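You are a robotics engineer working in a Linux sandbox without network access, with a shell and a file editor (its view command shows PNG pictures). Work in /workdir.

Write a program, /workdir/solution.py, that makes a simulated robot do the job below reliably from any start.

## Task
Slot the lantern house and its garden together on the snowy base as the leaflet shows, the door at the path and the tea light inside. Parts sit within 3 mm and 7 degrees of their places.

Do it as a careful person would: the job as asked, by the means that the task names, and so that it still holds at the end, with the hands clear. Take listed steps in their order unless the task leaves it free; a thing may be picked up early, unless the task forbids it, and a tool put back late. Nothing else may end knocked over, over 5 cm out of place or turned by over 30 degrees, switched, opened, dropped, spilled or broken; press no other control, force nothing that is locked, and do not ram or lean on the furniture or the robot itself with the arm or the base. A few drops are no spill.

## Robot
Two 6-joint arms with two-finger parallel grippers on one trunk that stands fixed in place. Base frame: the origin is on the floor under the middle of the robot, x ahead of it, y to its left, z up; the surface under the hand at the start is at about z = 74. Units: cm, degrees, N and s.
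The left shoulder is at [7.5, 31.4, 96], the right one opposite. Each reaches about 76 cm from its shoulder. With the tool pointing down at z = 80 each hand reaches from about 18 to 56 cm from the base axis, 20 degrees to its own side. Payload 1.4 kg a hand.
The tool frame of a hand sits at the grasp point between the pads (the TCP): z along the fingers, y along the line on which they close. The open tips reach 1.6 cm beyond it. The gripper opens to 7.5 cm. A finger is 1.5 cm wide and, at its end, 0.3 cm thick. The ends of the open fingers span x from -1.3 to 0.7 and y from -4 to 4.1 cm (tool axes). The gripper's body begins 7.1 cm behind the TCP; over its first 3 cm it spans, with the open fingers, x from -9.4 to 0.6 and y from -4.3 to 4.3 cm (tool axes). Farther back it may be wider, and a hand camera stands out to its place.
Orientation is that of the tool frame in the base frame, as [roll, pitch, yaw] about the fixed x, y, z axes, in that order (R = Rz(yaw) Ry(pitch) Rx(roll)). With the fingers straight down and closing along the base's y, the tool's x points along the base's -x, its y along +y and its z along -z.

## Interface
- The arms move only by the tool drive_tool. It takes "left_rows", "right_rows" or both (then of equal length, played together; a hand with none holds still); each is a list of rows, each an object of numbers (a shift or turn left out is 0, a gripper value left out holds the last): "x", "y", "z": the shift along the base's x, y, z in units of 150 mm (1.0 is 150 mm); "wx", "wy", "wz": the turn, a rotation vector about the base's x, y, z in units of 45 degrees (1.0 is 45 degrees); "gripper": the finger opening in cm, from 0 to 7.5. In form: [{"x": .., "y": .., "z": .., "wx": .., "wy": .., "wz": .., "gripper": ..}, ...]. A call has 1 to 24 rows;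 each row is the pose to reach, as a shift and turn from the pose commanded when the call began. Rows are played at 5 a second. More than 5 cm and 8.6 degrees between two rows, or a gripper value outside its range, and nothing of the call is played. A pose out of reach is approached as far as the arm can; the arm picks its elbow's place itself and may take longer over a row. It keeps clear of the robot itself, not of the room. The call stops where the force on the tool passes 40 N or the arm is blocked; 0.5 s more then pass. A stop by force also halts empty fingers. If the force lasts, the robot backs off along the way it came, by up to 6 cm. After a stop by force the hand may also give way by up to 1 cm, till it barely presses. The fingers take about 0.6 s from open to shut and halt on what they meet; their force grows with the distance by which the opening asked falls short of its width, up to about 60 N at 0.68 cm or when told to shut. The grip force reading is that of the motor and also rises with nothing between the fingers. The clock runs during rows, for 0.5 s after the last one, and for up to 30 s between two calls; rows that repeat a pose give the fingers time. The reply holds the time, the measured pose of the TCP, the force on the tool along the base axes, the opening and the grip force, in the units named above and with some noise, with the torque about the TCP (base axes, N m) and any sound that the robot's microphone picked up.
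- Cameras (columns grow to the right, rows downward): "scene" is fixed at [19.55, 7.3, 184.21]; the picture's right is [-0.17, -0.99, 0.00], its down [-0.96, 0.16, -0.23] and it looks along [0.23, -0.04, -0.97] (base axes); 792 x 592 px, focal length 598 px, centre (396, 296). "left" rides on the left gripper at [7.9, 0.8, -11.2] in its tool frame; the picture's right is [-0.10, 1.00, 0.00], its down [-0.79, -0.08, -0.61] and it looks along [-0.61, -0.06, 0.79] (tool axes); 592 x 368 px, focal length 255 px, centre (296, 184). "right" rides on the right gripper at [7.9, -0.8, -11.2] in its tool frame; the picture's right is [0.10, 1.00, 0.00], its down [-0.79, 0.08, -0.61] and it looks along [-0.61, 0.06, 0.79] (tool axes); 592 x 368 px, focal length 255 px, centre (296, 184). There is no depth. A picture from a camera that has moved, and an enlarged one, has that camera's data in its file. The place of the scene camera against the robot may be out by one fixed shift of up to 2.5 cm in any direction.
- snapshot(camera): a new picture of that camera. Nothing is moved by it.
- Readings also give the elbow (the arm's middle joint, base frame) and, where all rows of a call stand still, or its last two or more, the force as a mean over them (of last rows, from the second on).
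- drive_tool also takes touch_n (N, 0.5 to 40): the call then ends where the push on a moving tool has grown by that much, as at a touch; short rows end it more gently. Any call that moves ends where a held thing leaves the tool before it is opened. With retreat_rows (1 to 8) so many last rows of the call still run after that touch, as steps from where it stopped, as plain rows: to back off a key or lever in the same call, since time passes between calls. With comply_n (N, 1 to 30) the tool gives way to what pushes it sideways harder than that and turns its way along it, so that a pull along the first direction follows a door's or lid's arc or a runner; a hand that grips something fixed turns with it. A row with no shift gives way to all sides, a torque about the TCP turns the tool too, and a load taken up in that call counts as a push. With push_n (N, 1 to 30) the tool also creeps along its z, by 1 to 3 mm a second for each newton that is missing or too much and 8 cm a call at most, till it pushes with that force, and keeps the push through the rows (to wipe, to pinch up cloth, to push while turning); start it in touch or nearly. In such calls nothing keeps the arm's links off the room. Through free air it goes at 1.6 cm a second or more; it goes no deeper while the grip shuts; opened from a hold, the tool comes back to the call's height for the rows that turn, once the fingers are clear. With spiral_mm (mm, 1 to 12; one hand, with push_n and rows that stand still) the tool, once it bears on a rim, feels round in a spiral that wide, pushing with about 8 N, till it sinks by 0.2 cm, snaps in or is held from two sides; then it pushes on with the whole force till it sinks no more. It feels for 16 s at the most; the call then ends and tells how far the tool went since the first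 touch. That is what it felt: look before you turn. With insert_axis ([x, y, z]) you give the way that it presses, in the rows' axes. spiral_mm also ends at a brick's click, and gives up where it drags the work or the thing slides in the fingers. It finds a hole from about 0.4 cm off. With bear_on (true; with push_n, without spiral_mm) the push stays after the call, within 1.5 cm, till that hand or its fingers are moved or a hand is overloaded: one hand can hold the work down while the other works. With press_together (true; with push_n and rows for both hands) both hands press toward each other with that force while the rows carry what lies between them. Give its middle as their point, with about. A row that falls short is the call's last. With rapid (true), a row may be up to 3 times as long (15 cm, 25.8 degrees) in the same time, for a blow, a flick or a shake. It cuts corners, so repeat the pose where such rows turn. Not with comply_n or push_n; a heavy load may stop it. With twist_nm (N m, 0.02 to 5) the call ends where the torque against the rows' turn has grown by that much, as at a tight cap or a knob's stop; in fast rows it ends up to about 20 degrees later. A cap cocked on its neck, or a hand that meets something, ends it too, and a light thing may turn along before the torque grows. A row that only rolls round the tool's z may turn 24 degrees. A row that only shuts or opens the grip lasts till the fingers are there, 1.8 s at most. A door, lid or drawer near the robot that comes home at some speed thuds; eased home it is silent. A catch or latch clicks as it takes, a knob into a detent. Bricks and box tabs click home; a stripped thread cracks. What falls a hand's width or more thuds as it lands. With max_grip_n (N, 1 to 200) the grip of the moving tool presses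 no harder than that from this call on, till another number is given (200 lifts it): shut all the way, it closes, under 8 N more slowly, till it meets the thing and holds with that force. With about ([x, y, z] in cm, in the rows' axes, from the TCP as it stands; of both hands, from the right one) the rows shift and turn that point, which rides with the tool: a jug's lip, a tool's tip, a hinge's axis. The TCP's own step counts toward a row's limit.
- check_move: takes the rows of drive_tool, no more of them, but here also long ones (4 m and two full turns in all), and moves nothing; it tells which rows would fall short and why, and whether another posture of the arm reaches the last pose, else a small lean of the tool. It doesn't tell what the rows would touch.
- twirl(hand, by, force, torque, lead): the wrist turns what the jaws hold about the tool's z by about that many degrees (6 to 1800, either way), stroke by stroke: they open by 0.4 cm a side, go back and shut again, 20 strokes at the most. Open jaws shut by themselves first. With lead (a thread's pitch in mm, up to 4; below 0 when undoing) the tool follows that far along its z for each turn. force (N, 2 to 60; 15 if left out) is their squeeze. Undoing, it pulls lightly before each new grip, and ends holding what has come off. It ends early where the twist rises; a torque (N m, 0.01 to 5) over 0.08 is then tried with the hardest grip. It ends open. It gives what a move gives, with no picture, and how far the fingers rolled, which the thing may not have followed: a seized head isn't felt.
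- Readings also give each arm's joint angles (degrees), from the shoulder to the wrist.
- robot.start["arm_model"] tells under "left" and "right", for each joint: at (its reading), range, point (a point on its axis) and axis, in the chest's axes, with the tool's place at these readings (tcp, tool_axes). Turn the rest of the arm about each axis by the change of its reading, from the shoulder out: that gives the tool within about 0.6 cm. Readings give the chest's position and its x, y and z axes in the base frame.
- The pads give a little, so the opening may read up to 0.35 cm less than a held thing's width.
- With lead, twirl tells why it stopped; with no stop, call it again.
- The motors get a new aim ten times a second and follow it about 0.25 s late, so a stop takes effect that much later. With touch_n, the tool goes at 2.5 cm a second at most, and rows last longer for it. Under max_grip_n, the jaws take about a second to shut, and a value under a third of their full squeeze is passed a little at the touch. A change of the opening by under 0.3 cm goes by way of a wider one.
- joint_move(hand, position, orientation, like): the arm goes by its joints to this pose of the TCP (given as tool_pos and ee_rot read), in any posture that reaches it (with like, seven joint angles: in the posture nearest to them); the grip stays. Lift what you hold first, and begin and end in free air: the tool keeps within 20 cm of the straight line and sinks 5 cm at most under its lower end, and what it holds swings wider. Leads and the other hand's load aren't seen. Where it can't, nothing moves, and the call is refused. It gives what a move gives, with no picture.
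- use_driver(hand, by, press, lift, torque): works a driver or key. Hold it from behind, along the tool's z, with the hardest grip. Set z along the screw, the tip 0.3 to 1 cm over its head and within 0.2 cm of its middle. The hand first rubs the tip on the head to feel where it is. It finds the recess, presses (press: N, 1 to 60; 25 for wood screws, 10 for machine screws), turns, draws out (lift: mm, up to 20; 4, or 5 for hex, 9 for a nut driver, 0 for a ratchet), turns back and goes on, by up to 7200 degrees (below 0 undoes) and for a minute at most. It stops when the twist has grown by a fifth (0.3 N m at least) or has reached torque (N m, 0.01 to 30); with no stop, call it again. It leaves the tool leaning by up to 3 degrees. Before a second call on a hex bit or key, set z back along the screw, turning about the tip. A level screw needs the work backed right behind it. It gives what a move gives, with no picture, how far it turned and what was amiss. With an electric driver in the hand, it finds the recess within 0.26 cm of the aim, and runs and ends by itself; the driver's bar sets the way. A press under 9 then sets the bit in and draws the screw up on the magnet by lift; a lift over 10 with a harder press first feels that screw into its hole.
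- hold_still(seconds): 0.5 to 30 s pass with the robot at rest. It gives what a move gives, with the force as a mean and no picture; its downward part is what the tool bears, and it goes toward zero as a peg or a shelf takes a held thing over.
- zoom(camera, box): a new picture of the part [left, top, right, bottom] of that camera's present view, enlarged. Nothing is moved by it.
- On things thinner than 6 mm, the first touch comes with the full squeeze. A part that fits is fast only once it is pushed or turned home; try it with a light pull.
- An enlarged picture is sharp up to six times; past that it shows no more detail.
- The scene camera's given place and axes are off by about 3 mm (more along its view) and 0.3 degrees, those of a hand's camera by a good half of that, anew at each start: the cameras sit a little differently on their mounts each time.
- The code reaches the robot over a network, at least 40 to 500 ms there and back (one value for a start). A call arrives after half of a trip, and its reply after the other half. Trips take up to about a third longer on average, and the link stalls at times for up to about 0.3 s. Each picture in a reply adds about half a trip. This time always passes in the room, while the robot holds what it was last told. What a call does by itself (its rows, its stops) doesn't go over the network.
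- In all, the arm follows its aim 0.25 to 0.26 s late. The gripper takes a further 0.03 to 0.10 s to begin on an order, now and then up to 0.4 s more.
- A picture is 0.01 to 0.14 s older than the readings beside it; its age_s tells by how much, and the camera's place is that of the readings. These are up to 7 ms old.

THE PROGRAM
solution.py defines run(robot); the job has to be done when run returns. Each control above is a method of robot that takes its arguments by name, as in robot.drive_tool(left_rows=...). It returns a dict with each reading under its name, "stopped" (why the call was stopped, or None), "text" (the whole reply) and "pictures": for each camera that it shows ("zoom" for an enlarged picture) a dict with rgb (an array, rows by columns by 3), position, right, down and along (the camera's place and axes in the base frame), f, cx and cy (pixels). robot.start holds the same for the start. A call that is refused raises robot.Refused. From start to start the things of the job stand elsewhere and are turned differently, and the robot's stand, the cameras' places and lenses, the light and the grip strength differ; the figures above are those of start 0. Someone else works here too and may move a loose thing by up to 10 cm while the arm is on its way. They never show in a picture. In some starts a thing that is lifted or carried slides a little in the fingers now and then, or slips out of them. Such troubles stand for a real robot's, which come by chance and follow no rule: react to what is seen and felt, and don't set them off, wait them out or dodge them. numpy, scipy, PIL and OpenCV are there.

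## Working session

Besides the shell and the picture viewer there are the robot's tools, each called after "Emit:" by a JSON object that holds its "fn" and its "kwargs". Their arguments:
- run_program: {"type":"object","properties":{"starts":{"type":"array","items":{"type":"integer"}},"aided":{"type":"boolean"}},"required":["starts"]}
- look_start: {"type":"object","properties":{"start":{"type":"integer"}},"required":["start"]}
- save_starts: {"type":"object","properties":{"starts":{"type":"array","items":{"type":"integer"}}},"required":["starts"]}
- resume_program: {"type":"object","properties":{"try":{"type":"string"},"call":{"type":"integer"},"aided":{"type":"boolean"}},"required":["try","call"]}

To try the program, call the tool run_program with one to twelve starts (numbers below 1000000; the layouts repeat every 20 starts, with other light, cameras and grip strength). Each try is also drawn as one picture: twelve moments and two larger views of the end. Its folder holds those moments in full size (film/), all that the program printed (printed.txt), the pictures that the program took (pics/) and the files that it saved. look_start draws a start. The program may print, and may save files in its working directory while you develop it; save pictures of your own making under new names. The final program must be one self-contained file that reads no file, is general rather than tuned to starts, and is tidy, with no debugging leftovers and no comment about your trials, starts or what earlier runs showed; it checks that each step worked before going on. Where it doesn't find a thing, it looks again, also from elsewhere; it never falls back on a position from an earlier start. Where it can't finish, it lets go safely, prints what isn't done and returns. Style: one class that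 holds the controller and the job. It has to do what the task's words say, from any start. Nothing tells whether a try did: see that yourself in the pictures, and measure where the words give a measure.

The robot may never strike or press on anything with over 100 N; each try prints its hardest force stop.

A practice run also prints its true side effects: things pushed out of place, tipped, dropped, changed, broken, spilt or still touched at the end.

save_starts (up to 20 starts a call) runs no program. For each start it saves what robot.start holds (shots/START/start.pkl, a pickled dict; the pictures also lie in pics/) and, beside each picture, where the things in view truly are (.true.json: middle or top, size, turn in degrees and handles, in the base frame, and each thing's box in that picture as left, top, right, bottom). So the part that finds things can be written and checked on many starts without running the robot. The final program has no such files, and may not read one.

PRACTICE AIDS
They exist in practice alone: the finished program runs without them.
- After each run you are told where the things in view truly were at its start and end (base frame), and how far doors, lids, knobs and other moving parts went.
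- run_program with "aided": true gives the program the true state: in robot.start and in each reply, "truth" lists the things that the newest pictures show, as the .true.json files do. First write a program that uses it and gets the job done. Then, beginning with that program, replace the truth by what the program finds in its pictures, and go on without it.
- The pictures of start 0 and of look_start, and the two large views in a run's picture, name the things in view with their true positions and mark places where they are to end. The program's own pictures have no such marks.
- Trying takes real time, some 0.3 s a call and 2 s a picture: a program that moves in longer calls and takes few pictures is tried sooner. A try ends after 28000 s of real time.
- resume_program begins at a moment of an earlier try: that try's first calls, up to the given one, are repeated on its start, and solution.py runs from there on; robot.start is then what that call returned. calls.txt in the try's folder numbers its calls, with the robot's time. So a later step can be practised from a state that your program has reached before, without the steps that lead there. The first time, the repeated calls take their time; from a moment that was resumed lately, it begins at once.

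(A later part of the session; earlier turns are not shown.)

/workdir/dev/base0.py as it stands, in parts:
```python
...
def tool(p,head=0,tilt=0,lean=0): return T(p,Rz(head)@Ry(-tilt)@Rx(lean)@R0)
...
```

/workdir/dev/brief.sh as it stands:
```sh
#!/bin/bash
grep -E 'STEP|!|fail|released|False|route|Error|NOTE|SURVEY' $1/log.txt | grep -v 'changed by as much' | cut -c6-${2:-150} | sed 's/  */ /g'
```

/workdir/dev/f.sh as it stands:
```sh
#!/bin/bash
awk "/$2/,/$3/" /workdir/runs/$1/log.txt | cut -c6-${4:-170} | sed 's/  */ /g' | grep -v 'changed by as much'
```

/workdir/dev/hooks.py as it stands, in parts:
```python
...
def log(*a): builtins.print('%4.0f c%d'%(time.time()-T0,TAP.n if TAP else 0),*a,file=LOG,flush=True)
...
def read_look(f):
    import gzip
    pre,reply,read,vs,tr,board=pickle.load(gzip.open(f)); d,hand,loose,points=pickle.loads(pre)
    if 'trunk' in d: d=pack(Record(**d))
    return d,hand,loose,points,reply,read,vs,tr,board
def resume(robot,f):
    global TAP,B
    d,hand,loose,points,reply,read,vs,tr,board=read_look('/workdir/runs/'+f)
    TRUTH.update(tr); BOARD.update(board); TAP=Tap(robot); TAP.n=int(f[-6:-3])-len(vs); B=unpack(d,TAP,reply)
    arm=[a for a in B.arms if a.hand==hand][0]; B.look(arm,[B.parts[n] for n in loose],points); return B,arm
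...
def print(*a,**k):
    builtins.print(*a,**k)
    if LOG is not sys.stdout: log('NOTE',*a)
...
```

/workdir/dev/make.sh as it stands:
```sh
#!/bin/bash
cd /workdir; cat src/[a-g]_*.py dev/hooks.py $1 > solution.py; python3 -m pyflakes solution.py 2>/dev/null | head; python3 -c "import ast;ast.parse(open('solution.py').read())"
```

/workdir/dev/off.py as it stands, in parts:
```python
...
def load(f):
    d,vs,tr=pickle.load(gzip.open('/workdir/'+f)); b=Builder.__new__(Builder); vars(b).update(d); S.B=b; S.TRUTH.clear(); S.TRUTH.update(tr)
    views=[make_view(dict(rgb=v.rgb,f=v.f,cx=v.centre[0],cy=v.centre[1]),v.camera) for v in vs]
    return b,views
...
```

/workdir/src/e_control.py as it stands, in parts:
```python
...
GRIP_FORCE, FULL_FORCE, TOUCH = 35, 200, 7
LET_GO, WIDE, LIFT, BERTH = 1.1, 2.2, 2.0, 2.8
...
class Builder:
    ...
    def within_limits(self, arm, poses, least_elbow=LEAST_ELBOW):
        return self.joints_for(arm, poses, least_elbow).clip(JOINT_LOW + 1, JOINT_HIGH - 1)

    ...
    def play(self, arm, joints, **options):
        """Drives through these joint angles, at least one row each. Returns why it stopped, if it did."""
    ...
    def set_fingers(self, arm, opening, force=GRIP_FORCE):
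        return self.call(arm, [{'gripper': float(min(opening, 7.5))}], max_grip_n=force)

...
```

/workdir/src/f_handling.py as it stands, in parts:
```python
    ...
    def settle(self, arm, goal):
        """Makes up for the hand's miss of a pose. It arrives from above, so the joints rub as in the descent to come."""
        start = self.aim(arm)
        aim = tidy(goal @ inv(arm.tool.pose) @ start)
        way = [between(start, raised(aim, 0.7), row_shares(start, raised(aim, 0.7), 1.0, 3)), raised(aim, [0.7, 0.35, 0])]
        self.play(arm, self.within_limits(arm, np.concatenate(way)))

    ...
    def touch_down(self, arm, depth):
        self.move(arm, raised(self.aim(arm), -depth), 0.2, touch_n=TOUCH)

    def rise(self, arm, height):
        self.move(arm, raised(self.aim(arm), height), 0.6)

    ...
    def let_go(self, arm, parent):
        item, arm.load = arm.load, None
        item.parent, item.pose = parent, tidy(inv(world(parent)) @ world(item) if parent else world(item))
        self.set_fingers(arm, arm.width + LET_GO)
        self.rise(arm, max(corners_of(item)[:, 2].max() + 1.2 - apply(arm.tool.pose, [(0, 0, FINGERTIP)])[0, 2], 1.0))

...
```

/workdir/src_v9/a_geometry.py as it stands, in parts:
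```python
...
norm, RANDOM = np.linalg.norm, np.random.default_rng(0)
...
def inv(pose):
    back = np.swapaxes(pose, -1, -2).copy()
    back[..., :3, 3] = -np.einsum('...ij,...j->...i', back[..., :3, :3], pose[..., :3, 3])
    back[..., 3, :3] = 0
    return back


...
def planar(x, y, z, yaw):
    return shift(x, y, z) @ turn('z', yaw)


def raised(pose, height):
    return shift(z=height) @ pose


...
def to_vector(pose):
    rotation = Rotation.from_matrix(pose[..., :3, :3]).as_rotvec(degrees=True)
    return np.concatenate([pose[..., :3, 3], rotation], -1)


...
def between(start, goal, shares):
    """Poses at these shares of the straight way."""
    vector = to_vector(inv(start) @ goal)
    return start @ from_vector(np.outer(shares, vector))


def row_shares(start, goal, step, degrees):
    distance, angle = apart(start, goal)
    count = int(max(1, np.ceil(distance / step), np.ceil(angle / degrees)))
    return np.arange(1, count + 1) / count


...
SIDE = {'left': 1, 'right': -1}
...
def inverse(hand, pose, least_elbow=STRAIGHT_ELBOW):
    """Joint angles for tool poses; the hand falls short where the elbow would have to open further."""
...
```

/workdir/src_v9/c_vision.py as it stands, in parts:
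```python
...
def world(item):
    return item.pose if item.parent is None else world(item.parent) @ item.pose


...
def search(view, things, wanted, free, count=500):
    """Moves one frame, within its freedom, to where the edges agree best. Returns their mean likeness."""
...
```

```bash
cd /workdir; bash dev/brief.sh runs/037_start166 170 | tail -22; tail -32 runs/037_start166/log.txt | cut -c1-200 | grep -v FINAL; tail -8 runs/037_start166/calls.txt | cut -c1-400
```

```text
c715 released first pointed half [ 0.03 -0. 0.02 -0.21 0.35 -0.21] 0.94/111 SITS
c715 STEP second pointed half base right 3.6 [ 0. 0. 7.09 0. -20. 0. ] w 0.3
c792 released second pointed half [ 0.02 0. -0.02 -0.18 0.14 -0.07] 0.98/49 SITS
c792 STEP snowman base left 0.8 [ 0. 0. 4.3 0. -10. 0. ] w 0.3
c839 released snowman [-0.02 0. 0.1 -2.24 -0.14 0.03] 0.73/138 SITS
c839 STEP fence base left 0.7 [ 0. 0. 2.2 0. -0. 180. ] w 0.3
c863 ! left hand out of reach, approached as far as the arm can: row 10 (row 10: joint 4 at its end (1 is at the shoulder); short by 1.1 cm and 3.0 degrees)
c875 ! stops so far: 1, the hardest at 46 N | stopped in row 22 (left hand): the force on the tool passed its limit at 46 N (the readings are from after the 
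c880 ! left hand out of reach, approached as far as the arm can: row 1 (row 1: joint 4 at its end (1 is at the shoulder); short by 0.8 cm and 2.0 degrees) | 
c880 NOTE Stopping: row 1 steps farther than a row can; nothing moved
c881 ! stops so far: 1, the hardest at 46 N
c882 ! left hand out of reach, approached as far as the arm can: row 1 (row 1: joint 4 at its end (1 is at the shoulder); short by 0.7 cm and 2.0 degrees) | 
c883 ! left hand out of reach, approached as far as the arm can: row 1 (row 1: joint 4 at its end (1 is at the shoulder); short by 1.0 cm and 2.0 degrees) | 
c884 ! left hand out of reach, approached as far as the arm can: row 1 (row 1: joint 4 at its end (1 is at the shoulder); short by 0.5 cm and 1.0 degrees) | 
c885 ! left hand out of reach, approached as far as the arm can: row 1 (row 1: joint 4 at its end (1 is at the shoulder); short by 2.5 cm and 6.0 degrees) | 
c886 ! left hand out of reach, approached as far as the arm can: row 1 (row 1: joint 4 at its end (1 is at the shoulder); short by 3.5 cm and 2.0 degrees) | 
c887 ! stops so far: 1, the hardest at 46 N
c888 ! left hand out of reach, approached as far as the arm can: row 1 (row 1: joint 4 at its end (1 is at the shoulder); short by 2.6 cm and 7.0 degrees) | 
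c889 ! left hand out of reach, approached as far as the arm can: row 1 (row 1: joint 4 at its end (1 is at the shoulder); short by 0.7 cm and 1.0 degrees) | 
c890 ! left hand out of reach, approached as far as the arm can: row 1 (row 1: joint 4 at its end (1 is at the shoulder); short by 0.7 cm and 1.0 degrees) | 
c890 NOTE row 1 steps farther than a row can; nothing moved
c890 NOTE Not in place: fence
1302 c877   look left True [ 0.87  0.47 -0.01 -1.38  1.79 -0.97] board 0.78/392
1302 c877        base 0.55/164 [ 0.02 -0.12  0.   -0.    0.   -0.46] err [-0.01 -0.04 -0.05] yaw -15.8/-14.9 tilt 0.0/1
1305 c879   look right True [-0.16 -0.05 -0.07 -0.24  0.16  0.15] board 0.89/501
1305 c879        fence 0.81/152 [-0.06  0.06  0.26  0.08 -0.36 -0.04] err [-0.02  0.03  0.09] yaw 168.2/169.1 tilt 12.2/12
1305 c879   hover [ 0.64 -1.66 -1.85  9.12 -8.36  2.51]
1307 c880    ! left hand out of reach, approached as far as the arm can: row 1 (row 1: joint 4 at its end (1 is at the shoulder); short by 0.8 cm and 2.0 degrees) | 
1308 c880 NOTE Stopping: row 1 steps farther than a row can; nothing moved
1315 c881    ! stops so far: 1, the hardest at 46 N
1316 c882    ! left hand out of reach, approached as far as the arm can: row 1 (row 1: joint 4 at its end (1 is at the shoulder); short by 0.7 cm and 2.0 degrees) | 
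1318 c883    ! left hand out of reach, approached as far as the arm can: row 1 (row 1: joint 4 at its end (1 is at the shoulder); short by 1.0 cm and 2.0 degrees) | 
1320 c884    ! left hand out of reach, approached as far as the arm can: row 1 (row 1: joint 4 at its end (1 is at the shoulder); short by 0.5 cm and 1.0 degrees) | 
1321 c885    ! left hand out of reach, approached as far as the arm can: row 1 (row 1: joint 4 at its end (1 is at the shoulder); short by 2.5 cm and 6.0 degrees) | 
1323 c886    ! left hand out of reach, approached as far as the arm can: row 1 (row 1: joint 4 at its end (1 is at the shoulder); short by 3.5 cm and 2.0 degrees) | 
1326 c887    ! stops so far: 1, the hardest at 46 N
1327 c888    ! left hand out of reach, approached as far as the arm can: row 1 (row 1: joint 4 at its end (1 is at the shoulder); short by 2.6 cm and 7.0 degrees) | 
1329 c889    ! left hand out of reach, approached as far as the arm can: row 1 (row 1: joint 4 at its end (1 is at the shoulder); short by 0.7 cm and 1.0 degrees) | 
1331 c890    ! left hand out of reach, approached as far as the arm can: row 1 (row 1: joint 4 at its end (1 is at the shoulder); short by 0.7 cm and 1.0 degrees) | 
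1332 c890 NOTE row 1 steps farther than a row can; nothing moved
1332 c890 NOTE Not in place: fence
883 1223.7 s drive_tool
884 1224.8 s drive_tool
885 1225.8 s drive_tool
886 1226.8 s drive_tool
887 1228.0 s drive_tool
888 1229.0 s drive_tool
889 1230.2 s drive_tool
890 1231.3 s drive_tool
```

```bash
cd /workdir; bash dev/brief.sh runs/037_start189 170 | tail -12; tail -28 runs/037_start189/log.txt | cut -c1-200 | grep -v FINAL; tail -8 runs/037_start189/calls.txt | cut -c1-400
```

```text
c540 STEP chimney roof left 6.3 [ 0. 0. 3.35 46.59 -0. 173.87] w 2.6
c566 NOTE the fingers missed the chimney; looking round
c566 SURVEY 2
c578 STEP chimney roof left 8.6 [ 0. 0. 3.35 46.59 -0. 173.87] w 2.6
c633 released roof [-0.01 -0.04 0. 0.11 0.17 -0.17] 0.85/397 SITS
c633 released chimney [ 0.01 0.01 0. -0.82 -0.34 -0.8 ] 0.77/107 SITS
c633 STEP first tabbed half base left 1.4 [ 0. 0. 5.7 0. -20. 0. ] w 0.3
c697 released first tabbed half [ 0.07 0. -0.03 0.1 0.07 -0.08] 0.58/181 SITS
c697 STEP second tabbed half base left 2.8 [ 0. 0. 5.7 31.26 -0. 177.27] w 0.3
c720 ! left hand out of reach, approached as far as the arm can: row 12 (row 12: joint 4 at its end (1 is at the shoulder); short by 0.7 cm and 4.0 degrees)
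c720 NOTE Stopping: row 1 steps farther than a row can; nothing moved
c728 NOTE Not in place: second tabbed half, first pointed half, second pointed half, snowman, fence
 954 c697        first tabbed half 0.58/181 [ 0.07  0.   -0.03  0.1   0.07 -0.08] err [ 0.07 -0.04 -0.03] yaw -60.9/-60.5 tilt 0.1/0
 954 c697   released first tabbed half [ 0.07  0.   -0.03  0.1   0.07 -0.08] 0.58/181 SITS
 954 c697 STEP second tabbed half base left 2.8 [  0.     0.     5.7   31.26  -0.   177.27] w 0.3
 965 c704   look left True [ 0.49 -0.43 -0.14  0.85 -0.37  0.08] board 0.98/768
 968 c708   look left True [ 0.06 -0.24 -0.12  0.18 -0.35 -0.12] board 0.96/823
 968 c708   hover [-0.55  0.92 -0.31 -0.22  2.35  0.42]
 970 c711   look left True [-0.03 -0.12 -0.03 -0.03 -0.19 -0.11] board 0.96/826
 972 c713   feel left 0.11 F [-0.5, 0.1, 0.1]
 973 c715   look left True [ 0.02 -0.15 -0.07  0.23 -0.05 -0.04] board 0.93/724
 976 c716   closed gap 0.25
 980 c718   feel left 0.13 F [1.0, 0.2, -1.7]
 987 c720    ! left hand out of reach, approached as far as the arm can: row 12 (row 12: joint 4 at its end (1 is at the shoulder); short by 0.7 cm and 4.0 degrees)
 987 c720 NOTE Stopping: row 1 steps farther than a row can; nothing moved
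 999 c724    ! stopped in row 16 (left hand): the force on the tool changed by as much as was asked; the commanded pose now lies on the row's line, as far along as t
1005 c728 NOTE Not in place: second tabbed half, first pointed half, second pointed half, snowman, fence
721 909.5 s drive_tool
722 912.7 s drive_tool
723 915.4 s drive_tool
724 919.2 s drive_tool
725 920.3 s drive_tool
726 922.2 s drive_tool
727 923.7 s drive_tool
728 927.8 s drive_tool
```

```bash
cd /workdir; python3 - <<'EOF'
import pickle
d=pickle.load(open('shots/0/start.pkl','rb'))
m=d['arm_model']['left']
print({k:(v if k!='joints' else None) for k,v in m.items()})
for j in m.get('joints',[]): print(j)
EOF
bash dev/f.sh 037_start166 "c839 STEP" "c880 NOTE" 260; cat dev/off.py; grep -h "out of reach" runs/03[3-7]*/log.txt | grep -o "joint [0-9] at its end\|row [0-9]*: [a-z ]*" | sed 's/row [0-9]*: //' | sort | uniq -c; grep -c "out of reach" runs/03[3-7]*/log.txt | grep -v ":0"
```

```text
{'at': [-43.48, 3.76, 0.0, 89.74, 86.06, 90.39, -43.34], 'range': [[-148.0, 173.0], [-88.0, 118.0], [0.0, 0.0], [2.0, 175.0], [-88.0, 88.0], [2.0, 178.0], [-118.0, 118.0]], 'point': [[6.0, 30.0, -4.09], [7.45, 31.37, 0.0], [7.45, 31.37, 0.0], [8.71, 32.56, 26.34], [26.72, 49.64, 30.84], [29.62, 52.4, 23.47], [26.76, 49.72, 19.91]], 'axis': [[0.0, 0.0, -1.0], [-0.6882, 0.7256, 0.0], [0.0, 0.0, 0.0], [-0.6882, 0.7256, 0.0], [-0.6882, 0.7256, 0.0], [0.7255, 0.6881, 0.0078], [-0.0009, -0.0103, 0.9999]], 'slides': [False, False, False, False, False, False, False], 'tcp': [22.37, 49.85, 6.81], 'tool_axes': [[-1.0, -0.0025, -0.001], [-0.0025, 0.9999, 0.0103], [0.0009, 0.0103, -0.9999]]}
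c839 STEP fence base left 0.7 [ 0. 0. 2.2 0. -0. 180. ] w 0.3
c846 look left True [ 0.09 -0.14 0.14 -0.15 -0.12 0.01] board 0.99/1051
c850 look left True [ 0.11 0.02 0.05 -0.05 -0.08 0.17] board 0.99/1165
c850 hover [-0.34 0.06 -0.27 -0.77 0.81 0.16]
c853 look left True [-0.08 0.02 0.04 0. 0.01 -0.2 ] board 0.99/1155
c855 feel left 0.14 F [0.0, -0.4, 0.6]
c857 look left True [ 0.01 0. 0.01 0.06 0.05 -0. ] board 0.99/1201
c858 closed gap 0.24
c861 feel left 0.14 F [-0.8, -0.8, 0.9]
c863 ! left hand out of reach, approached as far as the arm can: row 10 (row 10: joint 4 at its end (1 is at the shoulder); short by 1.1 cm and 3.0 degrees)
c866 look left True [-0.18 0.28 0.06 -0.41 0.12 -0.19] board 0.96/1109
c866 base 0.92/164 [-0.02 0.02 -0. -0. -0. 0.04] err [-0.03 0.11 0.05] yaw -15.2/-14.9 tilt 0.0/0
c871 look left True [-0.03 0.15 0.02 -0.18 0.13 -0.04] board 0.91/811
c871 base 0.85/182 [ 0.03 -0.01 -0. -0. -0. -0.11] err [-0. 0.09 0.05] yaw -15.3/-14.9 tilt 0.0/0
c873 look right True [ 0.06 -0.09 -0.04 0.13 0.17 -0.05] board 0.91/498
c873 fence 0.76/122 [-1.78 0.02 1.51 0.34 36.43 -0.77] err [-0.08 0.07 -0.02] yaw 163.5/164.1 tilt 36.7/37
c873 hover [ 0.48 0. -1.13 -0.11 -36.67 0.76]
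c875 ! stops so far: 1, the hardest at 46 N | stopped in row 22 (left hand): the force on the tool passed its limit at 46 N (the readings are from after the 
c877 look left True [ 0.87 0.47 -0.01 -1.38 1.79 -0.97] board 0.78/392
c877 base 0.55/164 [ 0.02 -0.12 0. -0. 0. -0.46] err [-0.01 -0.04 -0.05] yaw -15.8/-14.9 tilt 0.0/1
c879 look right True [-0.16 -0.05 -0.07 -0.24 0.16 0.15] board 0.89/501
c879 fence 0.81/152 [-0.06 0.06 0.26 0.08 -0.36 -0.04] err [-0.02 0.03 0.09] yaw 168.2/169.1 tilt 12.2/12
c879 hover [ 0.64 -1.66 -1.85 9.12 -8.36 2.51]
c880 ! left hand out of reach, approached as far as the arm can: row 1 (row 1: joint 4 at its end (1 is at the shoulder); short by 0.8 cm and 2.0 degrees) | 
c880 NOTE Stopping: row 1 steps farther than a row can; nothing moved
import sys,gzip,pickle,os; sys.path.insert(0,'/workdir'); os.chdir('/tmp')
import solution as S
from solution import *
class Fake: n=0
S.TAP=Fake(); S.SAVE=False; S.LOG=sys.stdout
def load(f):
    d,vs,tr=pickle.load(gzip.open('/workdir/'+f)); b=Builder.__new__(Builder); vars(b).update(d); S.B=b; S.TRUTH.clear(); S.TRUTH.update(tr)
    views=[make_view(dict(rgb=v.rgb,f=v.f,cx=v.centre[0],cy=v.centre[1]),v.camera) for v in vs]
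    return b,views
def armof(b,views): return [a for a in b.arms if a.camera is views[0].camera][0]
def loadl(f):
    """state before a look, plus its views"""
    d,hand,loose,points,reply,read,vs,tr,board=read_look('/workdir/'+f)
    b=unpack(d,None,reply); S.B=b; S.TRUTH.clear(); S.TRUTH.update(tr); S.BOARD.update(board)
    arm=[a for a in b.arms if a.hand==hand][0]; arm.read=read; b.update_arms()
    views=[make_view(dict(rgb=cv2.imdecode(v['rgb'],1),f=v['f'],cx=v['cx'],cy=v['cy']),arm.camera) for v in vs]
    return b,arm,[b.parts[n] for n in loose],points,views
def show(b,views,out,k=1.5,want=None):
    th=b.things(); want=want or [t for t in th if t is not b.trunk and 'hand' not in t.name]
    cv2.imwrite(out,np.hstack([overlay(v,th,want,k) for v in views])[...,::-1])
     13 joint 
     10 the arm would meet the other arm
runs/035_start134/log.txt:1
runs/036_start149/log.txt:1
runs/037_start166/log.txt:10
runs/037_start172/log.txt:10
runs/037_start189/log.txt:1
```

```bash
cd /workdir; export OMP_NUM_THREADS=1; python3 dev/moved.py 037_start166 | tail; cat > /tmp/j.py <<'EOF'
import sys; sys.path.insert(0,'/workdir/dev')
from off import *
import glob
for run,lo,hi in (('037_start166',835,880),('037_start189',690,720)):
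  for f in sorted(glob.glob('/workdir/runs/%s/l*.pk'%run)):
    n=int(f.split('/l')[-1][:-3])
    if not lo<=n<=hi: continue
    d,hand,loose,points,reply,read,vs,tr,board=read_look(f)
    a=d['arms'][0]; j=np.delete(reply['left_joint angles'],2)
    print(n,hand,'cmd',inverse('left',a['command']),'read-cmd',j-inverse('left',a['command']), tr.get('picket fence',[{}])[0].get('tilt'))
EOF
python3 /tmp/j.py; grep "out of reach" runs/037_start172/log.txt | cut -c1-200 | head -3;  grep "out of reach" runs/035_start134/log.txt runs/036_start149/log.txt | cut -c1-230
```

```text
== 037_start166
 c877 [fence] folded roof [-0.2 -0.2  0. ] yaw 0.0 tilt 1
 c877 [fence] snowman [ 0.4 -0.1  0. ] yaw 0.0 tilt 8
837 left cmd [43.66 46.49 67.32 60.13 94.78 27.4 ] read-cmd [-0.06  0.71 -1.42  2.27  0.42 -0.  ] 0
839 right cmd [43.66 46.49 67.32 60.13 94.78 27.4 ] read-cmd [-0.06  0.71 -1.42  2.27  0.42 -0.  ] 0
846 left cmd [-10.35  39.77  78.62  65.86  91.12  78.85] read-cmd [-0.75  0.73 -1.82  2.14 -0.52 -0.85] 0
850 left cmd [-10.44  43.59  84.    56.74  91.33  78.72] read-cmd [-0.96  0.61 -1.6   1.96 -0.73 -1.02] 0
853 left cmd [-9.74 42.99 85.59 54.86 91.99 79.59] read-cmd [-0.96  0.71 -1.79  2.24 -0.89 -0.79] 0
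857 left cmd [-9.64 45.44 87.72 50.27 91.99 79.69] read-cmd [-0.96  0.56 -1.62  2.13 -0.89 -0.79] 0
866 left cmd [46.92 37.75 78.86 67.32 90.88 30.85] read-cmd [ 0.08 -0.05  0.34 -0.42  0.22  0.05] 37
871 left cmd [47.16 41.62 85.48 56.79 90.72 31.02] read-cmd [ 0.34  0.28 -0.28 -0.19  0.38  0.08] 37
873 right cmd [47.16 41.62 85.48 56.79 90.72 31.02] read-cmd [ 0.34  0.28 -0.28 -0.19  0.38  0.08] 37
877 left cmd [41.9  69.99 42.05 91.03 70.28 22.27] read-cmd [ 0.    0.11 -0.15  0.07  0.02  0.03] 12
879 right cmd [41.9  69.99 42.05 91.03 70.28 22.27] read-cmd [ 0.    0.11 -0.15  0.07  0.02  0.03] 12
695 left cmd [ 10.66  32.2   90.48  46.46  71.9  -39.19] read-cmd [ 0.74 -0.8   0.82  1.94  2.1  -0.31] 0
697 right cmd [ 10.66  32.2   90.48  46.46  71.9  -39.19] read-cmd [ 0.74 -0.8   0.82  1.94  2.1  -0.31] 0
704 left cmd [ -3.49  50.37  50.    84.1  108.88  94.6 ] read-cmd [-1.71 -3.47  5.5  -2.5  -2.88 -2.4 ] 0
708 left cmd [ -3.97  50.38  61.21  73.4  108.79  94.36] read-cmd [-1.63 -2.58  3.59 -1.2  -2.79 -2.06] 0
711 left cmd [ -2.68  53.31  57.15  74.83 111.14  96.08] read-cmd [-1.62 -3.11  4.45 -1.83 -2.74 -2.58] 0
715 left cmd [ -2.53  54.99  60.66  69.7  111.14  96.24] read-cmd [-1.57 -3.19  4.84 -2.2  -2.74 -2.54] 0
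 778 c599    ! right hand out of reach, approached as far as the arm can: row 23 (row 23: the arm would meet the other arm; short by 0.7 cm and 2.0 degrees)
 779 c600    ! left hand out of reach, approached as far as the arm can: row 1 (row 1: the arm would meet the other arm; short by 0.6 cm and 0.0 degrees)
 783 c605    ! left hand out of reach, approached as far as the arm can: row 1 (row 1: the arm would meet the other arm; short by 0.8 cm and 0.0 degrees)
runs/035_start134/log.txt:1275 c1127    ! right hand out of reach, approached as far as the arm can: row 20 (row 20: joint 4 at its end (1 is at the shoulder); short by 0.3 cm and 0.0 degrees)
runs/036_start149/log.txt: 796 c603    ! left hand out of reach, approached as far as the arm can: row 2 (row 2: joint 4 at its end (1 is at the shoulder); short by 1.0 cm and 2.0 degrees)
```

View /workdir/runs/037_start166/film.png

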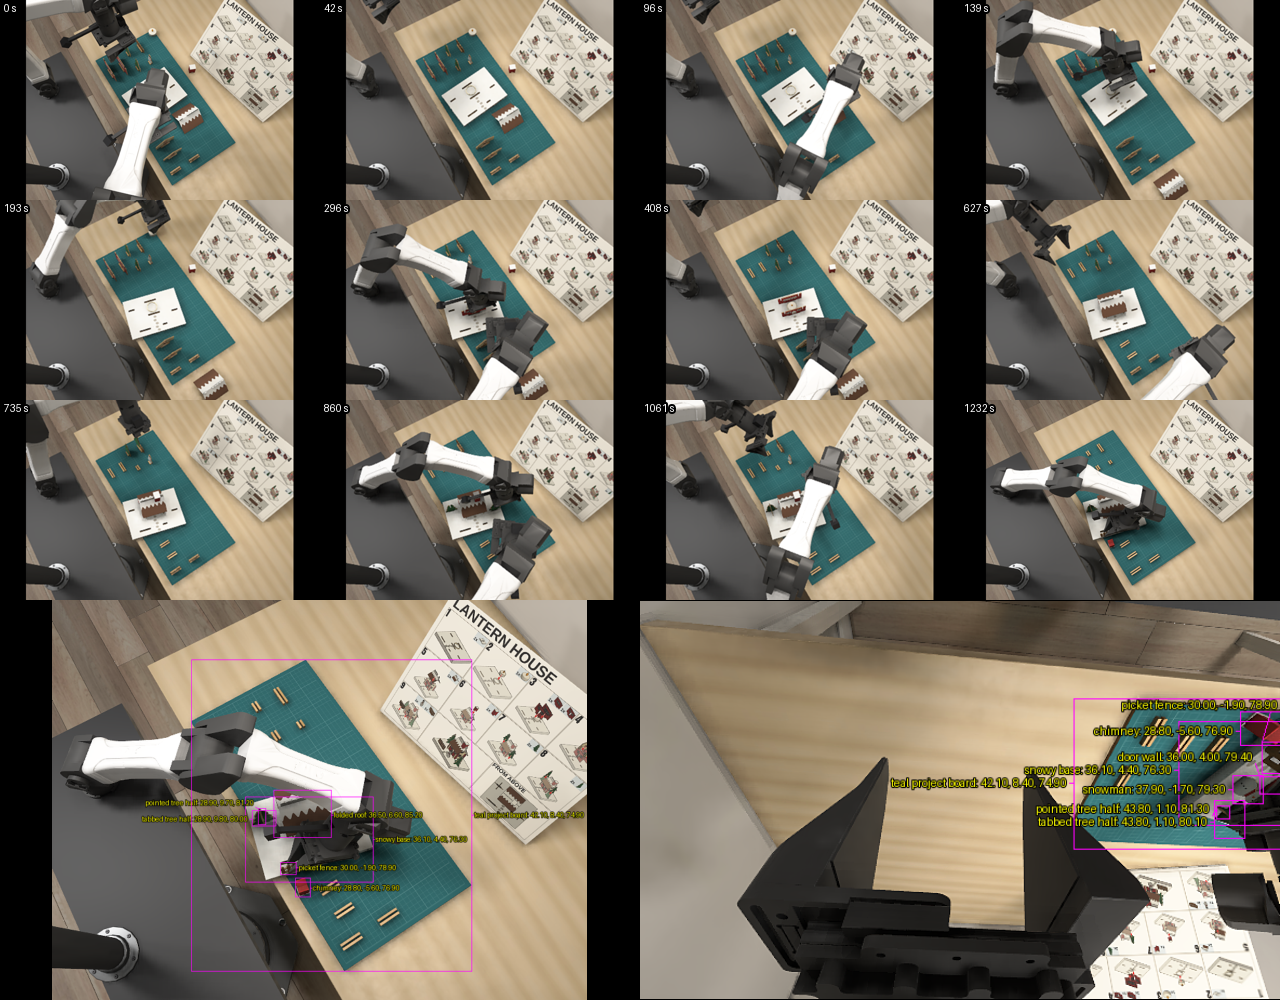

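```bash
cd /workdir; export OMP_NUM_THREADS=1; cat > /tmp/j.py <<'EOF'
import sys; sys.path.insert(0,'/workdir/dev')
from off import *
import glob
for run in sys.argv[1:]:
  last=np.zeros((2,6)); print(run)
  for f in sorted(glob.glob('/workdir/runs/%s/l*.pk'%run),key=lambda f:int(f.split('/l')[-1][:-3])):
    n=int(f.split('/l')[-1][:-3])
    d,hand,loose,points,reply,read,vs,tr,board=read_look(f)
    for k,h in enumerate(SIDE):
        a=d['arms'][k]; v=np.r_[(a['read']-a['command'])[:3,3],to_vector(a['read']@inv(a['command']))[3:]]
        if norm((v-last[k])[:3])>0.55 or norm((v-last[k])[3:])>1.2: print(n,h,v); last[k]=v
EOF
python3 /tmp/j.py 037_start189 | tail -40; grep -E "STEP|!" runs/037_start189/log.txt | cut -c6-170 | sed 's/  */ /g; s/the force on the tool changed by as much as was asked/TOUCH/' | head -60
```

```text
037_start189
103 left [-1.08  0.41 -0.1   0.92  2.82 -0.44]
109 left [-1.05  0.35  0.12 -2.58  1.27 -0.19]
135 left [-0.96  0.49 -0.18  2.94 -0.07 -0.9 ]
141 left [-1.02  0.46  0.1   1.08  2.69 -0.52]
192 left [-0.93  0.32  0.08  2.75  0.07 -0.52]
211 left [-0.87  0.23  0.18  2.27  1.62 -0.84]
249 left [-0.87  0.29  0.03  2.93  0.2  -0.32]
268 left [-0.92  0.38  0.2   2.25  1.36 -0.75]
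302 left [-0.95  0.43  0.18  0.17  2.69 -0.24]
329 left [-1.11  0.24  0.02 -1.12  2.5  -0.38]
373 left [-1.05  0.36  0.04  0.59  2.95 -0.22]
394 left [-1.12  0.44 -0.02  2.17  2.07 -0.55]
435 left [-1.02  0.3  -0.05  0.32  2.72 -0.21]
461 left [-1.06  0.43 -0.04  2.67  1.46 -0.3 ]
495 left [-1.03  0.28 -0.04  0.44  2.87 -0.44]
515 left [-1.13  0.38 -0.05  2.95  0.8  -0.63]
548 left [-1.22  0.44 -0.15  0.1   3.56 -0.5 ]
571 left [-1.2   0.52 -0.1   1.63  2.84 -0.44]
578 left [-1.02  0.31 -0.02  0.31  2.97 -0.21]
607 left [-1.08  0.48 -0.01  2.55  1.3  -0.61]
640 left [-1.04  0.35 -0.04  3.13  0.09 -0.75]
659 left [-1.14  0.33  0.03  2.43  1.33 -0.75]
704 left [-1.09  0.41  0.31 -3.03 -0.03 -0.39]
c30 STEP chimney board left 2.9 [ 0. 0. 3.35 46.59 -0. 173.87] w 2.6 [ 12. 21. 0. 0. 0. 180.]
c75 STEP base left [ 8.63 1.46 2.2 0. 0. 87.82] [-8. -2. 2.2 0. 0. 90. ]
c91 ! stopped in row 3 (left hand): TOUCH; the commanded pose now lies on the row's line, as far along as th
c98 ! stopped in row 9 (left hand): TOUCH; the commanded pose now lies on the row's line, as far along as th
c103 STEP base left [-8.37 -1.45 2.2 -0. -0. 89.85] [ -6. 2. 2.2 0. 0. -60. ]
c121 ! stopped in row 3 (left hand): TOUCH; the commanded pose now lies on the row's line, as far along as th
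c130 ! stopped in row 9 (left hand): TOUCH; the commanded pose now lies on the row's line, as far along as th
c135 STEP tea light base left 3.6 [ 0.25 -0.07 0.99 -5.24 -39.77 -14.38] w 3.6
c180 ! stopped in row 5 (left hand): TOUCH; the commanded pose now lies on the row's line, as far along as th
c186 STEP door wall base left 0.8 [ 0. 0. 4.6 0. -10. 0. ] w 0.3
c243 STEP window wall base left 1.1 [ 0. 0. 4.6 0. -20. 0. ] w 0.3
c295 STEP first gable base left 1.9 [ 0. 0. 7. 0. -30. 0.] w 0.3
c360 ! stopped in row 5 (left hand): TOUCH; the commanded pose now lies on the row's line, as far along as th
c368 STEP second gable base right 2.4 [ 0. 0. 7. 0. -40. 0.] w 0.3
c421 ! stopped in row 6 (right hand): TOUCH; the commanded pose now lies on the row's line, as far along as t
c422 ! stopped in row 3 (right hand): TOUCH; the commanded pose now lies on the row's line, as far along as t
c428 STEP roof board right 10.9 [ -1.6 0. 5.6 -23.51 -23.51 -87.75] w 5.1 [ -6. -39. -0.9 0. 0. 180. ]
c488 STEP roof base right 5.7 [ -1.6 0. 5.6 31.3 -31.3 85.99] w 5.1
c540 STEP chimney roof left 6.3 [ 0. 0. 3.35 46.59 -0. 173.87] w 2.6
c578 STEP chimney roof left 8.6 [ 0. 0. 3.35 46.59 -0. 173.87] w 2.6
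c633 STEP first tabbed half base left 1.4 [ 0. 0. 5.7 0. -20. 0. ] w 0.3
c690 ! stopped in row 5 (left hand): TOUCH; the commanded pose now lies on the row's line, as far along as th
c691 ! stopped in row 3 (left hand): TOUCH; the commanded pose now lies on the row's line, as far along as th
c697 STEP second tabbed half base left 2.8 [ 0. 0. 5.7 31.26 -0. 177.27] w 0.3
c720 ! left hand out of reach, approached as far as the arm can: row 12 (row 12: joint 4 at its end (1 is at the shoulder); short by 0.7 cm and 4.0 degrees)
c724 ! stopped in row 16 (left hand): TOUCH; the commanded pose now lies on the row's line, as far along as t
```

```bash
cd /workdir; ls runs/037_start189/l0[89]*.pk runs/037_start189/l10*.pk; sed -n 85,104p runs/037_start189/calls.txt | tr '\n' ';'; bash dev/f.sh 037_start189 "c75 STEP" "c103 STEP" 200; ls dev; cat dev/r_*.py 2>/dev/null | head -30
```

```text
runs/037_start189/l082.pk
runs/037_start189/l086.pk
runs/037_start189/l089.pk
runs/037_start189/l093.pk
runs/037_start189/l103.pk
runs/037_start189/l109.pk
85 134.1 s snapshot;86 134.5 s zoom;87 136.2 s drive_tool;88 136.4 s snapshot;89 136.7 s zoom;90 138.2 s drive_tool;91 139.7 s drive_tool;92 139.8 s snapshot;93 140.1 s zoom;94 142.1 s drive_tool;95 143.8 s drive_tool;96 149.2 s drive_tool;97 150.8 s drive_tool;98 153.4 s drive_tool;99 154.4 s drive_tool;100 155.7 s drive_tool;101 158.2 s drive_tool;102 158.4 s snapshot;103 158.9 s zoom;104 163.5 s drive_tool;c75 STEP base left [ 8.63 1.46 2.2 0. 0. 87.82] [-8. -2. 2.2 0. 0. 90. ]
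c82 look left True [-0.39 0.29 0.08 -0.26 0.19 0.16] board 0.85/320
c82 base 0.96/502 [ 0.03 -0.05 0. -0. 0. -0.1 ] err [-0.03 -0.03 0.05] yaw 87.7/87.5 tilt 0.0/0
c86 look left True [-0.2 0.1 -0.03 0.34 0.28 0.44] board 0.68/359
c86 base 0.87/834 [-0.06 -0.05 0. -0. 0. -0.4 ] err [ 0.02 -0.08 0.05] yaw 87.3/87.5 tilt 0.0/0
c86 hover [-0.21 0.15 -0.14 0.27 0.37 0.14]
c89 look left True [-0.05 0.14 0.02 0.15 0.17 0.07] board 0.66/396
c89 base 0.85/872 [ 0.01 0. 0. -0. 0. -0.01] err [ 0.02 -0.07 0.05] yaw 87.3/87.5 tilt 0.0/0
c90 feel left 0.05 F [-1.8, 0.0, 0.9]
c93 look left True [-0.05 -0.01 -0. 0.2 0.23 0.17] board 0.63/403
c93 base 0.83/870 [-0.02 0.01 0. -0. 0. 0.01] err [ 0.01 -0.09 0.05] yaw 87.3/87.5 tilt 0.0/0
c94 closed gap 4.12
c96 hover [ 0.51 0.16 -1.31 -0.26 2.54 0.48]
c103 look left True [ 0.38 0.39 -0. -0.1 -0.12 0.01] board 0.83/679
c103 base 0.92/499 [ 0.54 0.26 0. -0. -0. -0.24] err [-0.06 -0.01 0.05] yaw 89.9/89.5 tilt 0.0/0
c103 STEP base left [-8.37 -1.45 2.2 -0. -0. 89.85] [ -6. 2. 2.2 0. 0. -60. ]
__pycache__
base0.py
brief.sh
col.py
collect.py
det.py
ed.py
err7.py
err7b.py
errfit.py
f.sh
fall.py
fall.sh
fall2.py
fallen
fing.py
fing2.py
fing3.py
fitarm.py
gather.py
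hooks.py
leaf.py
lost.py
lost.sh
lost2.py
make.sh
moved.py
near.py
off.py
outl.py
outl2.py
ov.py
pa.sh
plan_all.py
poses_023.pk
prof.py
pv.py
raw.py
raw2.py
reg.py
reg.sh
reg7.py
reg_007_start15.pkl
reg_007_start22.pkl
reg_007_start44.pkl
reg_007_start7.pkl
regcmp.py
roofsv.py
run_carry.py
run_drop.py
run_osc.py
run_steps.py
run_survey.py
run_x.py
shade.py
sig.py
sim.py
stat.py
stat2.py
step7.py
tall.py
tall2.py
tl.py
tri.py
troof.py
troof2.py
tune.py
v.py
van.py
vis.py
why.py
```

```bash
cd /workdir; cat > dev/run_y.py <<'EOF'

def run(robot):
    b,arm=resume(robot,'037_start189/l093.pk')
    oc=b.call
    def call(a,rows,**k):
        r=oc(a,rows,**k)
        print(len(rows),k,{n:round(v,3) for n,v in rows[-1].items()},'|',[l for l in b.reply['text'].split('\n') if l.strip() and not l.startswith(('left_','right_','chest','clock'))],'|',b.reply['stopped'])
        return r
    b.call=call
    def show(t): print(t,np.r_[(arm.read-arm.command)[:3,3],to_vector(arm.read@inv(arm.command))[3:]],inverse(arm.hand,arm.command))
    show('start'); b.set_fingers(arm,0,FULL_FORCE); show('closed')
    b.base.pose,b.base.parent=inv(arm.tool.pose)@b.base.pose,arm.tool; arm.load,arm.width=b.base,4.3
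    start,goal=world(b.base),planar(-8,-2,2.2,90)
    hands = between(start, goal, row_shares(start, goal, 0.8, 3)) @ inv(b.base.pose)
    b.rise(arm, LIFT + 0.7); show('risen')
    b.play(arm, b.within_limits(arm, raised(hands, LIFT + 0.7))); show('carried')
    b.settle(arm, raised(hands[-1], LIFT / 2)); show('settled')
    b.touch_down(arm, LIFT); show('down')
    b.let_go(arm,None); show('let go')
EOF
bash dev/make.sh dev/run_y.py
```

```text
(no output)
```

Emit:
{"fn": "resume_program", "kwargs": {"try": "037_start189", "call": 91, "aided": true}}

```text
start 189: the program ran to its end; ended at 156 s after 9 calls; force stops 0; side effects: none; picture: runs/038_start189/film.png
truly, at the start (base frame, cm): snowy base middle [62.0, 10.7, 76.2], turned 91.0 degrees; battery tea light middle [64.4, 37.6, 76.6], turned 113.0 degrees; door wall middle [40.1, 29.4, 78.2], turned -86.0 degrees; window wall middle [45.6, 29.7, 78.2], turned -86.0 degrees; gable wall middle [45.4, -8.4, 79.5], turned 4.0 degrees; gable wall middle [45.8, -13.6, 79.5], turned 4.0 degrees; folded roof middle [63.8, -10.9, 78.3], turned 104.0 degrees; chimney middle [44.8, 20.5, 76.9], turned -23.0 degrees; tabbed tree half middle [50.8, 34.6, 78.8], turned -86.0 degrees; pointed tree half middle [44.1, -19.2, 79.0], turned 4.0 degrees; tabbed tree half middle [51.3, 26.1, 78.8], turned -86.0 degrees; pointed tree half middle [52.6, -18.6, 79.0], turned 4.0 degrees; picket fence middle [56.8, 34.4, 76.8], turned -86.0 degrees; snowman middle [57.3, 26.0, 78.1], turned -86.0 degrees
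truly, at the end (base frame, cm): snowy base middle [45.2, 6.9, 76.2], turned 94.0 degrees; battery tea light middle [64.4, 37.6, 76.6], turned 113.0 degrees; door wall middle [40.1, 29.4, 78.2], turned -86.0 degrees; window wall middle [45.6, 29.7, 78.2], turned -86.0 degrees; gable wall middle [45.4, -8.4, 79.5], turned 4.0 degrees; gable wall middle [45.8, -13.6, 79.5], turned 4.0 degrees; folded roof middle [63.8, -10.9, 78.3], turned 104.0 degrees; chimney middle [64.2, 30.3, 76.9], turned 4.0 degrees; tabbed tree half middle [50.8, 34.6, 78.8], turned -86.0 degrees; pointed tree half middle [44.1, -19.2, 79.0], turned 4.0 degrees; tabbed tree half middle [51.3, 26.1, 78.8], turned -86.0 degrees; pointed tree half middle [52.6, -18.6, 79.0], turned 4.0 degrees; picket fence middle [56.8, 34.4, 76.8], turned -86.0 degrees; snowman middle [57.3, 26.0, 78.1], turned -86.0 degrees; teal project board middle [53.4, 8.7, 74.9], turned -86.0 degrees; lantern house leaflet middle [86.5, 8.5, 87.3], turned -76.0 degrees
start [-0.1   0.04  0.01 -0.24  0.03 -0.02] [19.22 63.57 54.41 36.58 91.69  9.39]
1 {'max_grip_n': 200} {'gripper': 0.0} | ["left joints allow a turn about the tool's z of: [130.0, -110.0]"] | None
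closed [-0.06  0.04  0.02 -0.23  0.13 -0.02] [19.22 63.57 54.41 36.58 91.69  9.39]
5 {} {'x': 0.002, 'y': -0.002, 'z': 0.179, 'wx': 0.0, 'wy': -0.0, 'wz': -0.0} | ["left joints allow a turn about the tool's z of: [130.0, -110.0]"] | None
risen [-1.17  0.36 -0.99  0.56  2.84  0.05] [19.23 61.77 51.67 41.11 91.69  9.4 ]
23 {} {'x': -1.118, 'y': -0.231, 'z': -0.005, 'wx': 0.02, 'wy': -0.005, 'wz': 0.054} | ["left joints allow a turn about the tool's z of: [150.0, -90.0]"] | None
carried [-1.11  0.44 -0.64  0.64  2.76 -0.58] [ 32.64  31.69 106.36  18.02  99.18  23.48]
5 {} {'x': 0.072, 'y': -0.029, 'z': -0.063, 'wx': -0.017, 'wy': -0.058, 'wz': 0.008} | ["left joints allow a turn about the tool's z of: [140.0, -90.0]"] | None
settled [-1.09  0.41 -0.58  0.94  2.7  -0.26] [ 32.68  33.43 106.95  13.1  100.05  23.5 ]
10 {'touch_n': 7} {'x': -0.001, 'y': 0.001, 'z': -0.131, 'wx': -0.0, 'wy': 0.0, 'wz': 0.0} | ["left joints allow a turn about the tool's z of: [150.0, -90.0]", "stopped in row 7 (left hand): the force on the tool changed by as much as was asked; the commanded pose now lies on the row's line, as far along as the tool got"] | stopped in row 7 (left hand): the force on the tool changed by as much as was asked; the commanded pose now lies on the row's line, as far along as the tool got
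down [-1.24  0.44  0.02  0.98  3.   -0.16] [ 32.67  35.64 107.88   9.96 100.05  23.49]
1 {'max_grip_n': 35} {'gripper': 5.4} | ["left joints allow a turn about the tool's z of: [150.0, -90.0]"] | None
3 {} {'x': 0.0, 'y': -0.001, 'z': 0.087, 'wx': 0.0, 'wy': -0.0, 'wz': -0.0} | ["left joints allow a turn about the tool's z of: [150.0, -90.0]"] | None
let go [-1.18  0.41 -0.11  0.93  2.6  -0.16] [ 32.68  33.89 107.17  12.43 100.05  23.5 ]
```

```bash
cd /workdir; python3 - <<'EOF'
import glob,re,numpy as np
for f in sorted(glob.glob('runs/03[4-7]_start*/log.txt')):
    step=''
    for l in open(f):
        if 'STEP' in l: step=' '.join(l.split()[3:7]); held=False
        if 'closed' in l: held=True
        if 'hover' in l:
            v=np.array(re.search(r'\[(.*)\]',l).group(1).split(),float)
            if np.linalg.norm(v[3:])>7 or np.linalg.norm(v[:3])>2.3: print(f[5:17],l.split()[1],step,held,v)
EOF
bash dev/f.sh 037_start172 "c599" "released" 230 | cut -c1-200 | head -50; grep STEP runs/037_start172/log.txt | cut -c1-120 | sed -n 7,11p
```

```text
035_start123 c1077 chimney board left 10.8 False [  0.71  -0.07  -0.59   0.4  -14.75  -0.16]
035_start129 c733 first pointed half board False [-1.13  0.14  0.68  0.71  9.44  0.98]
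036_start149 c42 chimney board left 2.8 False [ 0.76 -4.1  -1.24 13.71 -1.24 22.07]
037_start166 c873 fence base left 0.7 True [  0.48   0.    -1.13  -0.11 -36.67   0.76]
037_start166 c879 fence base left 0.7 True [ 0.64 -1.66 -1.85  9.12 -8.36  2.51]
037_start172 c604 second tabbed half base True [ 1.45 -0.64 -2.1  -0.27  0.15 -0.26]
037_start172 c609 second tabbed half base True [ 1.46 -0.65 -2.09 -0.46  0.13 -0.15]
037_start172 c614 second tabbed half base True [ 1.46 -0.66 -2.07 -0.65  0.18 -0.04]
037_start172 c619 second tabbed half base True [ 1.46 -0.67 -2.05 -0.81  0.2   0.04]
037_start172 c624 second tabbed half base True [ 1.46 -0.67 -2.04 -0.97  0.23  0.11]
c599 ! right hand out of reach, approached as far as the arm can: row 23 (row 23: the arm would meet the other arm; short by 0.7 cm and 2.0 degrees)
c600 ! left hand out of reach, approached as far as the arm can: row 1 (row 1: the arm would meet the other arm; short by 0.6 cm and 0.0 degrees)
c602 look left True [-0.04 0.05 -0.05 0.1 -0.01 0.15] board 0.98/1235
c602 base 0.94/309 [ 0.01 0.02 -0. -0. 0. -0.05] err [-0.06 -0.06 0.05] yaw 176.5/176.9 tilt 0.0/0
c604 look right True [ 0.08 0.1 -0.07 0.31 0.21 0.04] board 0.86/341
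c604 second tabbed half 0.81/145 [-0. -0.01 -0.08 -0.23 0.43 -0.01] err [-0.06 0.01 -0.05] yaw 176.9/176.9 tilt 0.2/0
c604 hover [ 1.45 -0.64 -2.1 -0.27 0.15 -0.26]
c605 ! left hand out of reach, approached as far as the arm can: row 1 (row 1: the arm would meet the other arm; short by 0.8 cm and 0.0 degrees)
c607 look left True [-0.03 0.02 -0.02 0.02 0.02 0.07] board 0.97/1219
c607 base 0.94/304 [-0. -0. -0. -0. 0. -0.] err [-0.06 -0.06 0.05] yaw 176.5/176.9 tilt 0.0/0
c609 look right True [ 0. 0.05 0.02 0.14 -0.01 -0. ] board 0.85/346
c609 second tabbed half 0.84/145 [ 0.01 -0.02 -0.03 -0.23 0.04 -0.01] err [-0.06 0.02 -0.07] yaw 176.8/176.9 tilt 0.4/0
c609 hover [ 1.46 -0.65 -2.09 -0.46 0.13 -0.15]
c610 ! left hand out of reach, approached as far as the arm can: row 1 (row 1: the arm would meet the other arm; short by 0.7 cm and 0.0 degrees)
c612 look left True [-0.03 0.02 -0.02 0.02 0.02 0.07] board 0.97/1238
c612 base 0.94/302 [ 0. -0. -0. -0. 0. 0.] err [-0.06 -0.06 0.05] yaw 176.5/176.9 tilt 0.0/0
c614 look right True [ 0.01 0.03 0. 0.09 -0.02 -0.02] board 0.86/341
c614 second tabbed half 0.86/144 [ 0.01 -0.02 -0.03 -0.22 -0.04 -0. ] err [-0.05 0.03 -0.09] yaw 176.8/176.9 tilt 0.6/0
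c614 hover [ 1.46 -0.66 -2.07 -0.65 0.18 -0.04]
c615 ! left hand out of reach, approached as far as the arm can: row 1 (row 1: the arm would meet the other arm; short by 0.8 cm and 0.0 degrees)
c617 look left True [-0.02 0.02 -0.02 0.02 0.02 0.06] board 0.97/1236
c617 base 0.94/306 [ 0. -0. -0. -0. 0. 0.] err [-0.06 -0.06 0.05] yaw 176.5/176.9 tilt 0.0/0
c619 look right True [ 0. 0.02 0.01 0.11 -0.02 0.08] board 0.86/336
c619 second tabbed half 0.86/143 [ 0.01 -0.01 -0.02 -0.19 0. 0.01] err [-0.05 0.03 -0.1 ] yaw 176.8/176.9 tilt 0.8/0
c619 hover [ 1.46 -0.67 -2.05 -0.81 0.2 0.04]
c620 ! left hand out of reach, approached as far as the arm can: row 1 (row 1: the arm would meet the other arm; short by 0.8 cm and 0.0 degrees)
c622 look left True [-0.02 0.01 -0.02 0.01 0.02 0.06] board 0.97/1251
c622 base 0.94/305 [-0. 0. -0. -0. 0. -0.01] err [-0.06 -0.06 0.05] yaw 176.5/176.9 tilt 0.0/0
c624 look right True [ 0. 0.02 0.02 0.06 -0.02 -0.01] board 0.87/337
c624 second tabbed half 0.87/143 [ 0.01 -0.01 -0.02 -0.17 -0.01 0.01] err [-0.05 0.04 -0.12] yaw 176.7/176.9 tilt 1.0/0
c624 hover [ 1.46 -0.67 -2.04 -0.97 0.23 0.11]
c625 ! left hand out of reach, approached as far as the arm can: row 1 (row 1: the arm would meet the other arm; short by 0.9 cm and 0.0 degrees)
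c626 ! left hand out of reach, approached as far as the arm can: row 1 (row 1: the arm would meet the other arm; short by 0.3 cm and 0.0 degrees)
c628 feel left 0.73 F [-0.7, 0.3, 0.6]
c632 look left True [-0.02 -0.01 -0.02 -0.03 0.12 0.13] board 0.97/1320
c632 base 0.89/293 [-0.01 -0. -0. -0. 0. 0.04] err [-0.05 -0.06 0.05] yaw 176.6/176.9 tilt 0.0/0
c634 look right True [-0.01 0.01 0.02 0.04 -0.03 -0.07] board 0.86/357
c634 second tabbed half 0.81/141 [ 0. -0.01 0.02 -0.01 0.09 0.04] err [-0.04 0.05 -0.11] yaw 176.3/176.9 tilt 0.2/1
c634 hover [ 0.02 -0.11 -0.36 0.05 -0.2 0.22]
c637 look left True [-0.01 0. -0.07 -0.01 0.02 0.08] board 0.97/1336
c637 base 0.89/297 [-0. 0. -0. -0. 0. 0.01] err [-0.05 -0.06 0.05] yaw 176.6/176.9 tilt 0.0/0
c639 look right True [-0. 0. -0. 0.01 -0.03 -0.06] board 0.85/352
c639 second tabbed half 0.80/144 [-0. -0. -0.02 -0.09 -0.01 0.03] err [-0.03 0.02 -0.08] yaw 176.4/176.9 tilt 0.4/1
c639 hover [-0.13 0.01 -0.23 0.09 -0.37 0.11]
c642 look left True [-0.06 0.03 0.03 -0.08 -0.01 -0.05] board 0.97/1344
c642 base 0.87/304 [-0. 0. -0. -0. 0. 0.] err [-0.05 -0.06 0.05] yaw 176.6/176.9 tilt 0.0/0
c644 look right True [-0. -0.01 0. 0. -0.02 -0.06] board 0.86/357
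c644 second tabbed half 0.80/149 [ 0. -0. -0.01 -0.13 -0. 0.02] err [-0.01 -0.04 -0.11] yaw 176.6/176.9 tilt 0.4/1
c644 hover [-0.1 0.03 -0.01 -0.36 0.24 0.11]
c647 look left True [-0.07 0.1 0.01 -0.03 0.04 -0.15] board 0.98/1326
 503 c376 STEP chimney board right 7.6 [  0.     0.     2.3  -36.72 -36.72 -84.46] w 2.2 [  9. -18.   0.   0.   0. 150.]
 586 c442 STEP chimney roof right 0.7 [  0.     0.     2.3   15.69  -0.   179.32] w 2.6
 646 c498 STEP first tabbed half base left 0.9 [  0.    0.    5.7   0.  -10.    0. ] w 0.3
 734 c566 STEP second tabbed half base left 1.0 [  0.     0.     5.7   31.26  -0.   177.27] w 0.3
 839 c663 STEP first pointed half base right 2.3 [  1.26   0.     5.     0.   -10.     0.  ] w 0.3
```

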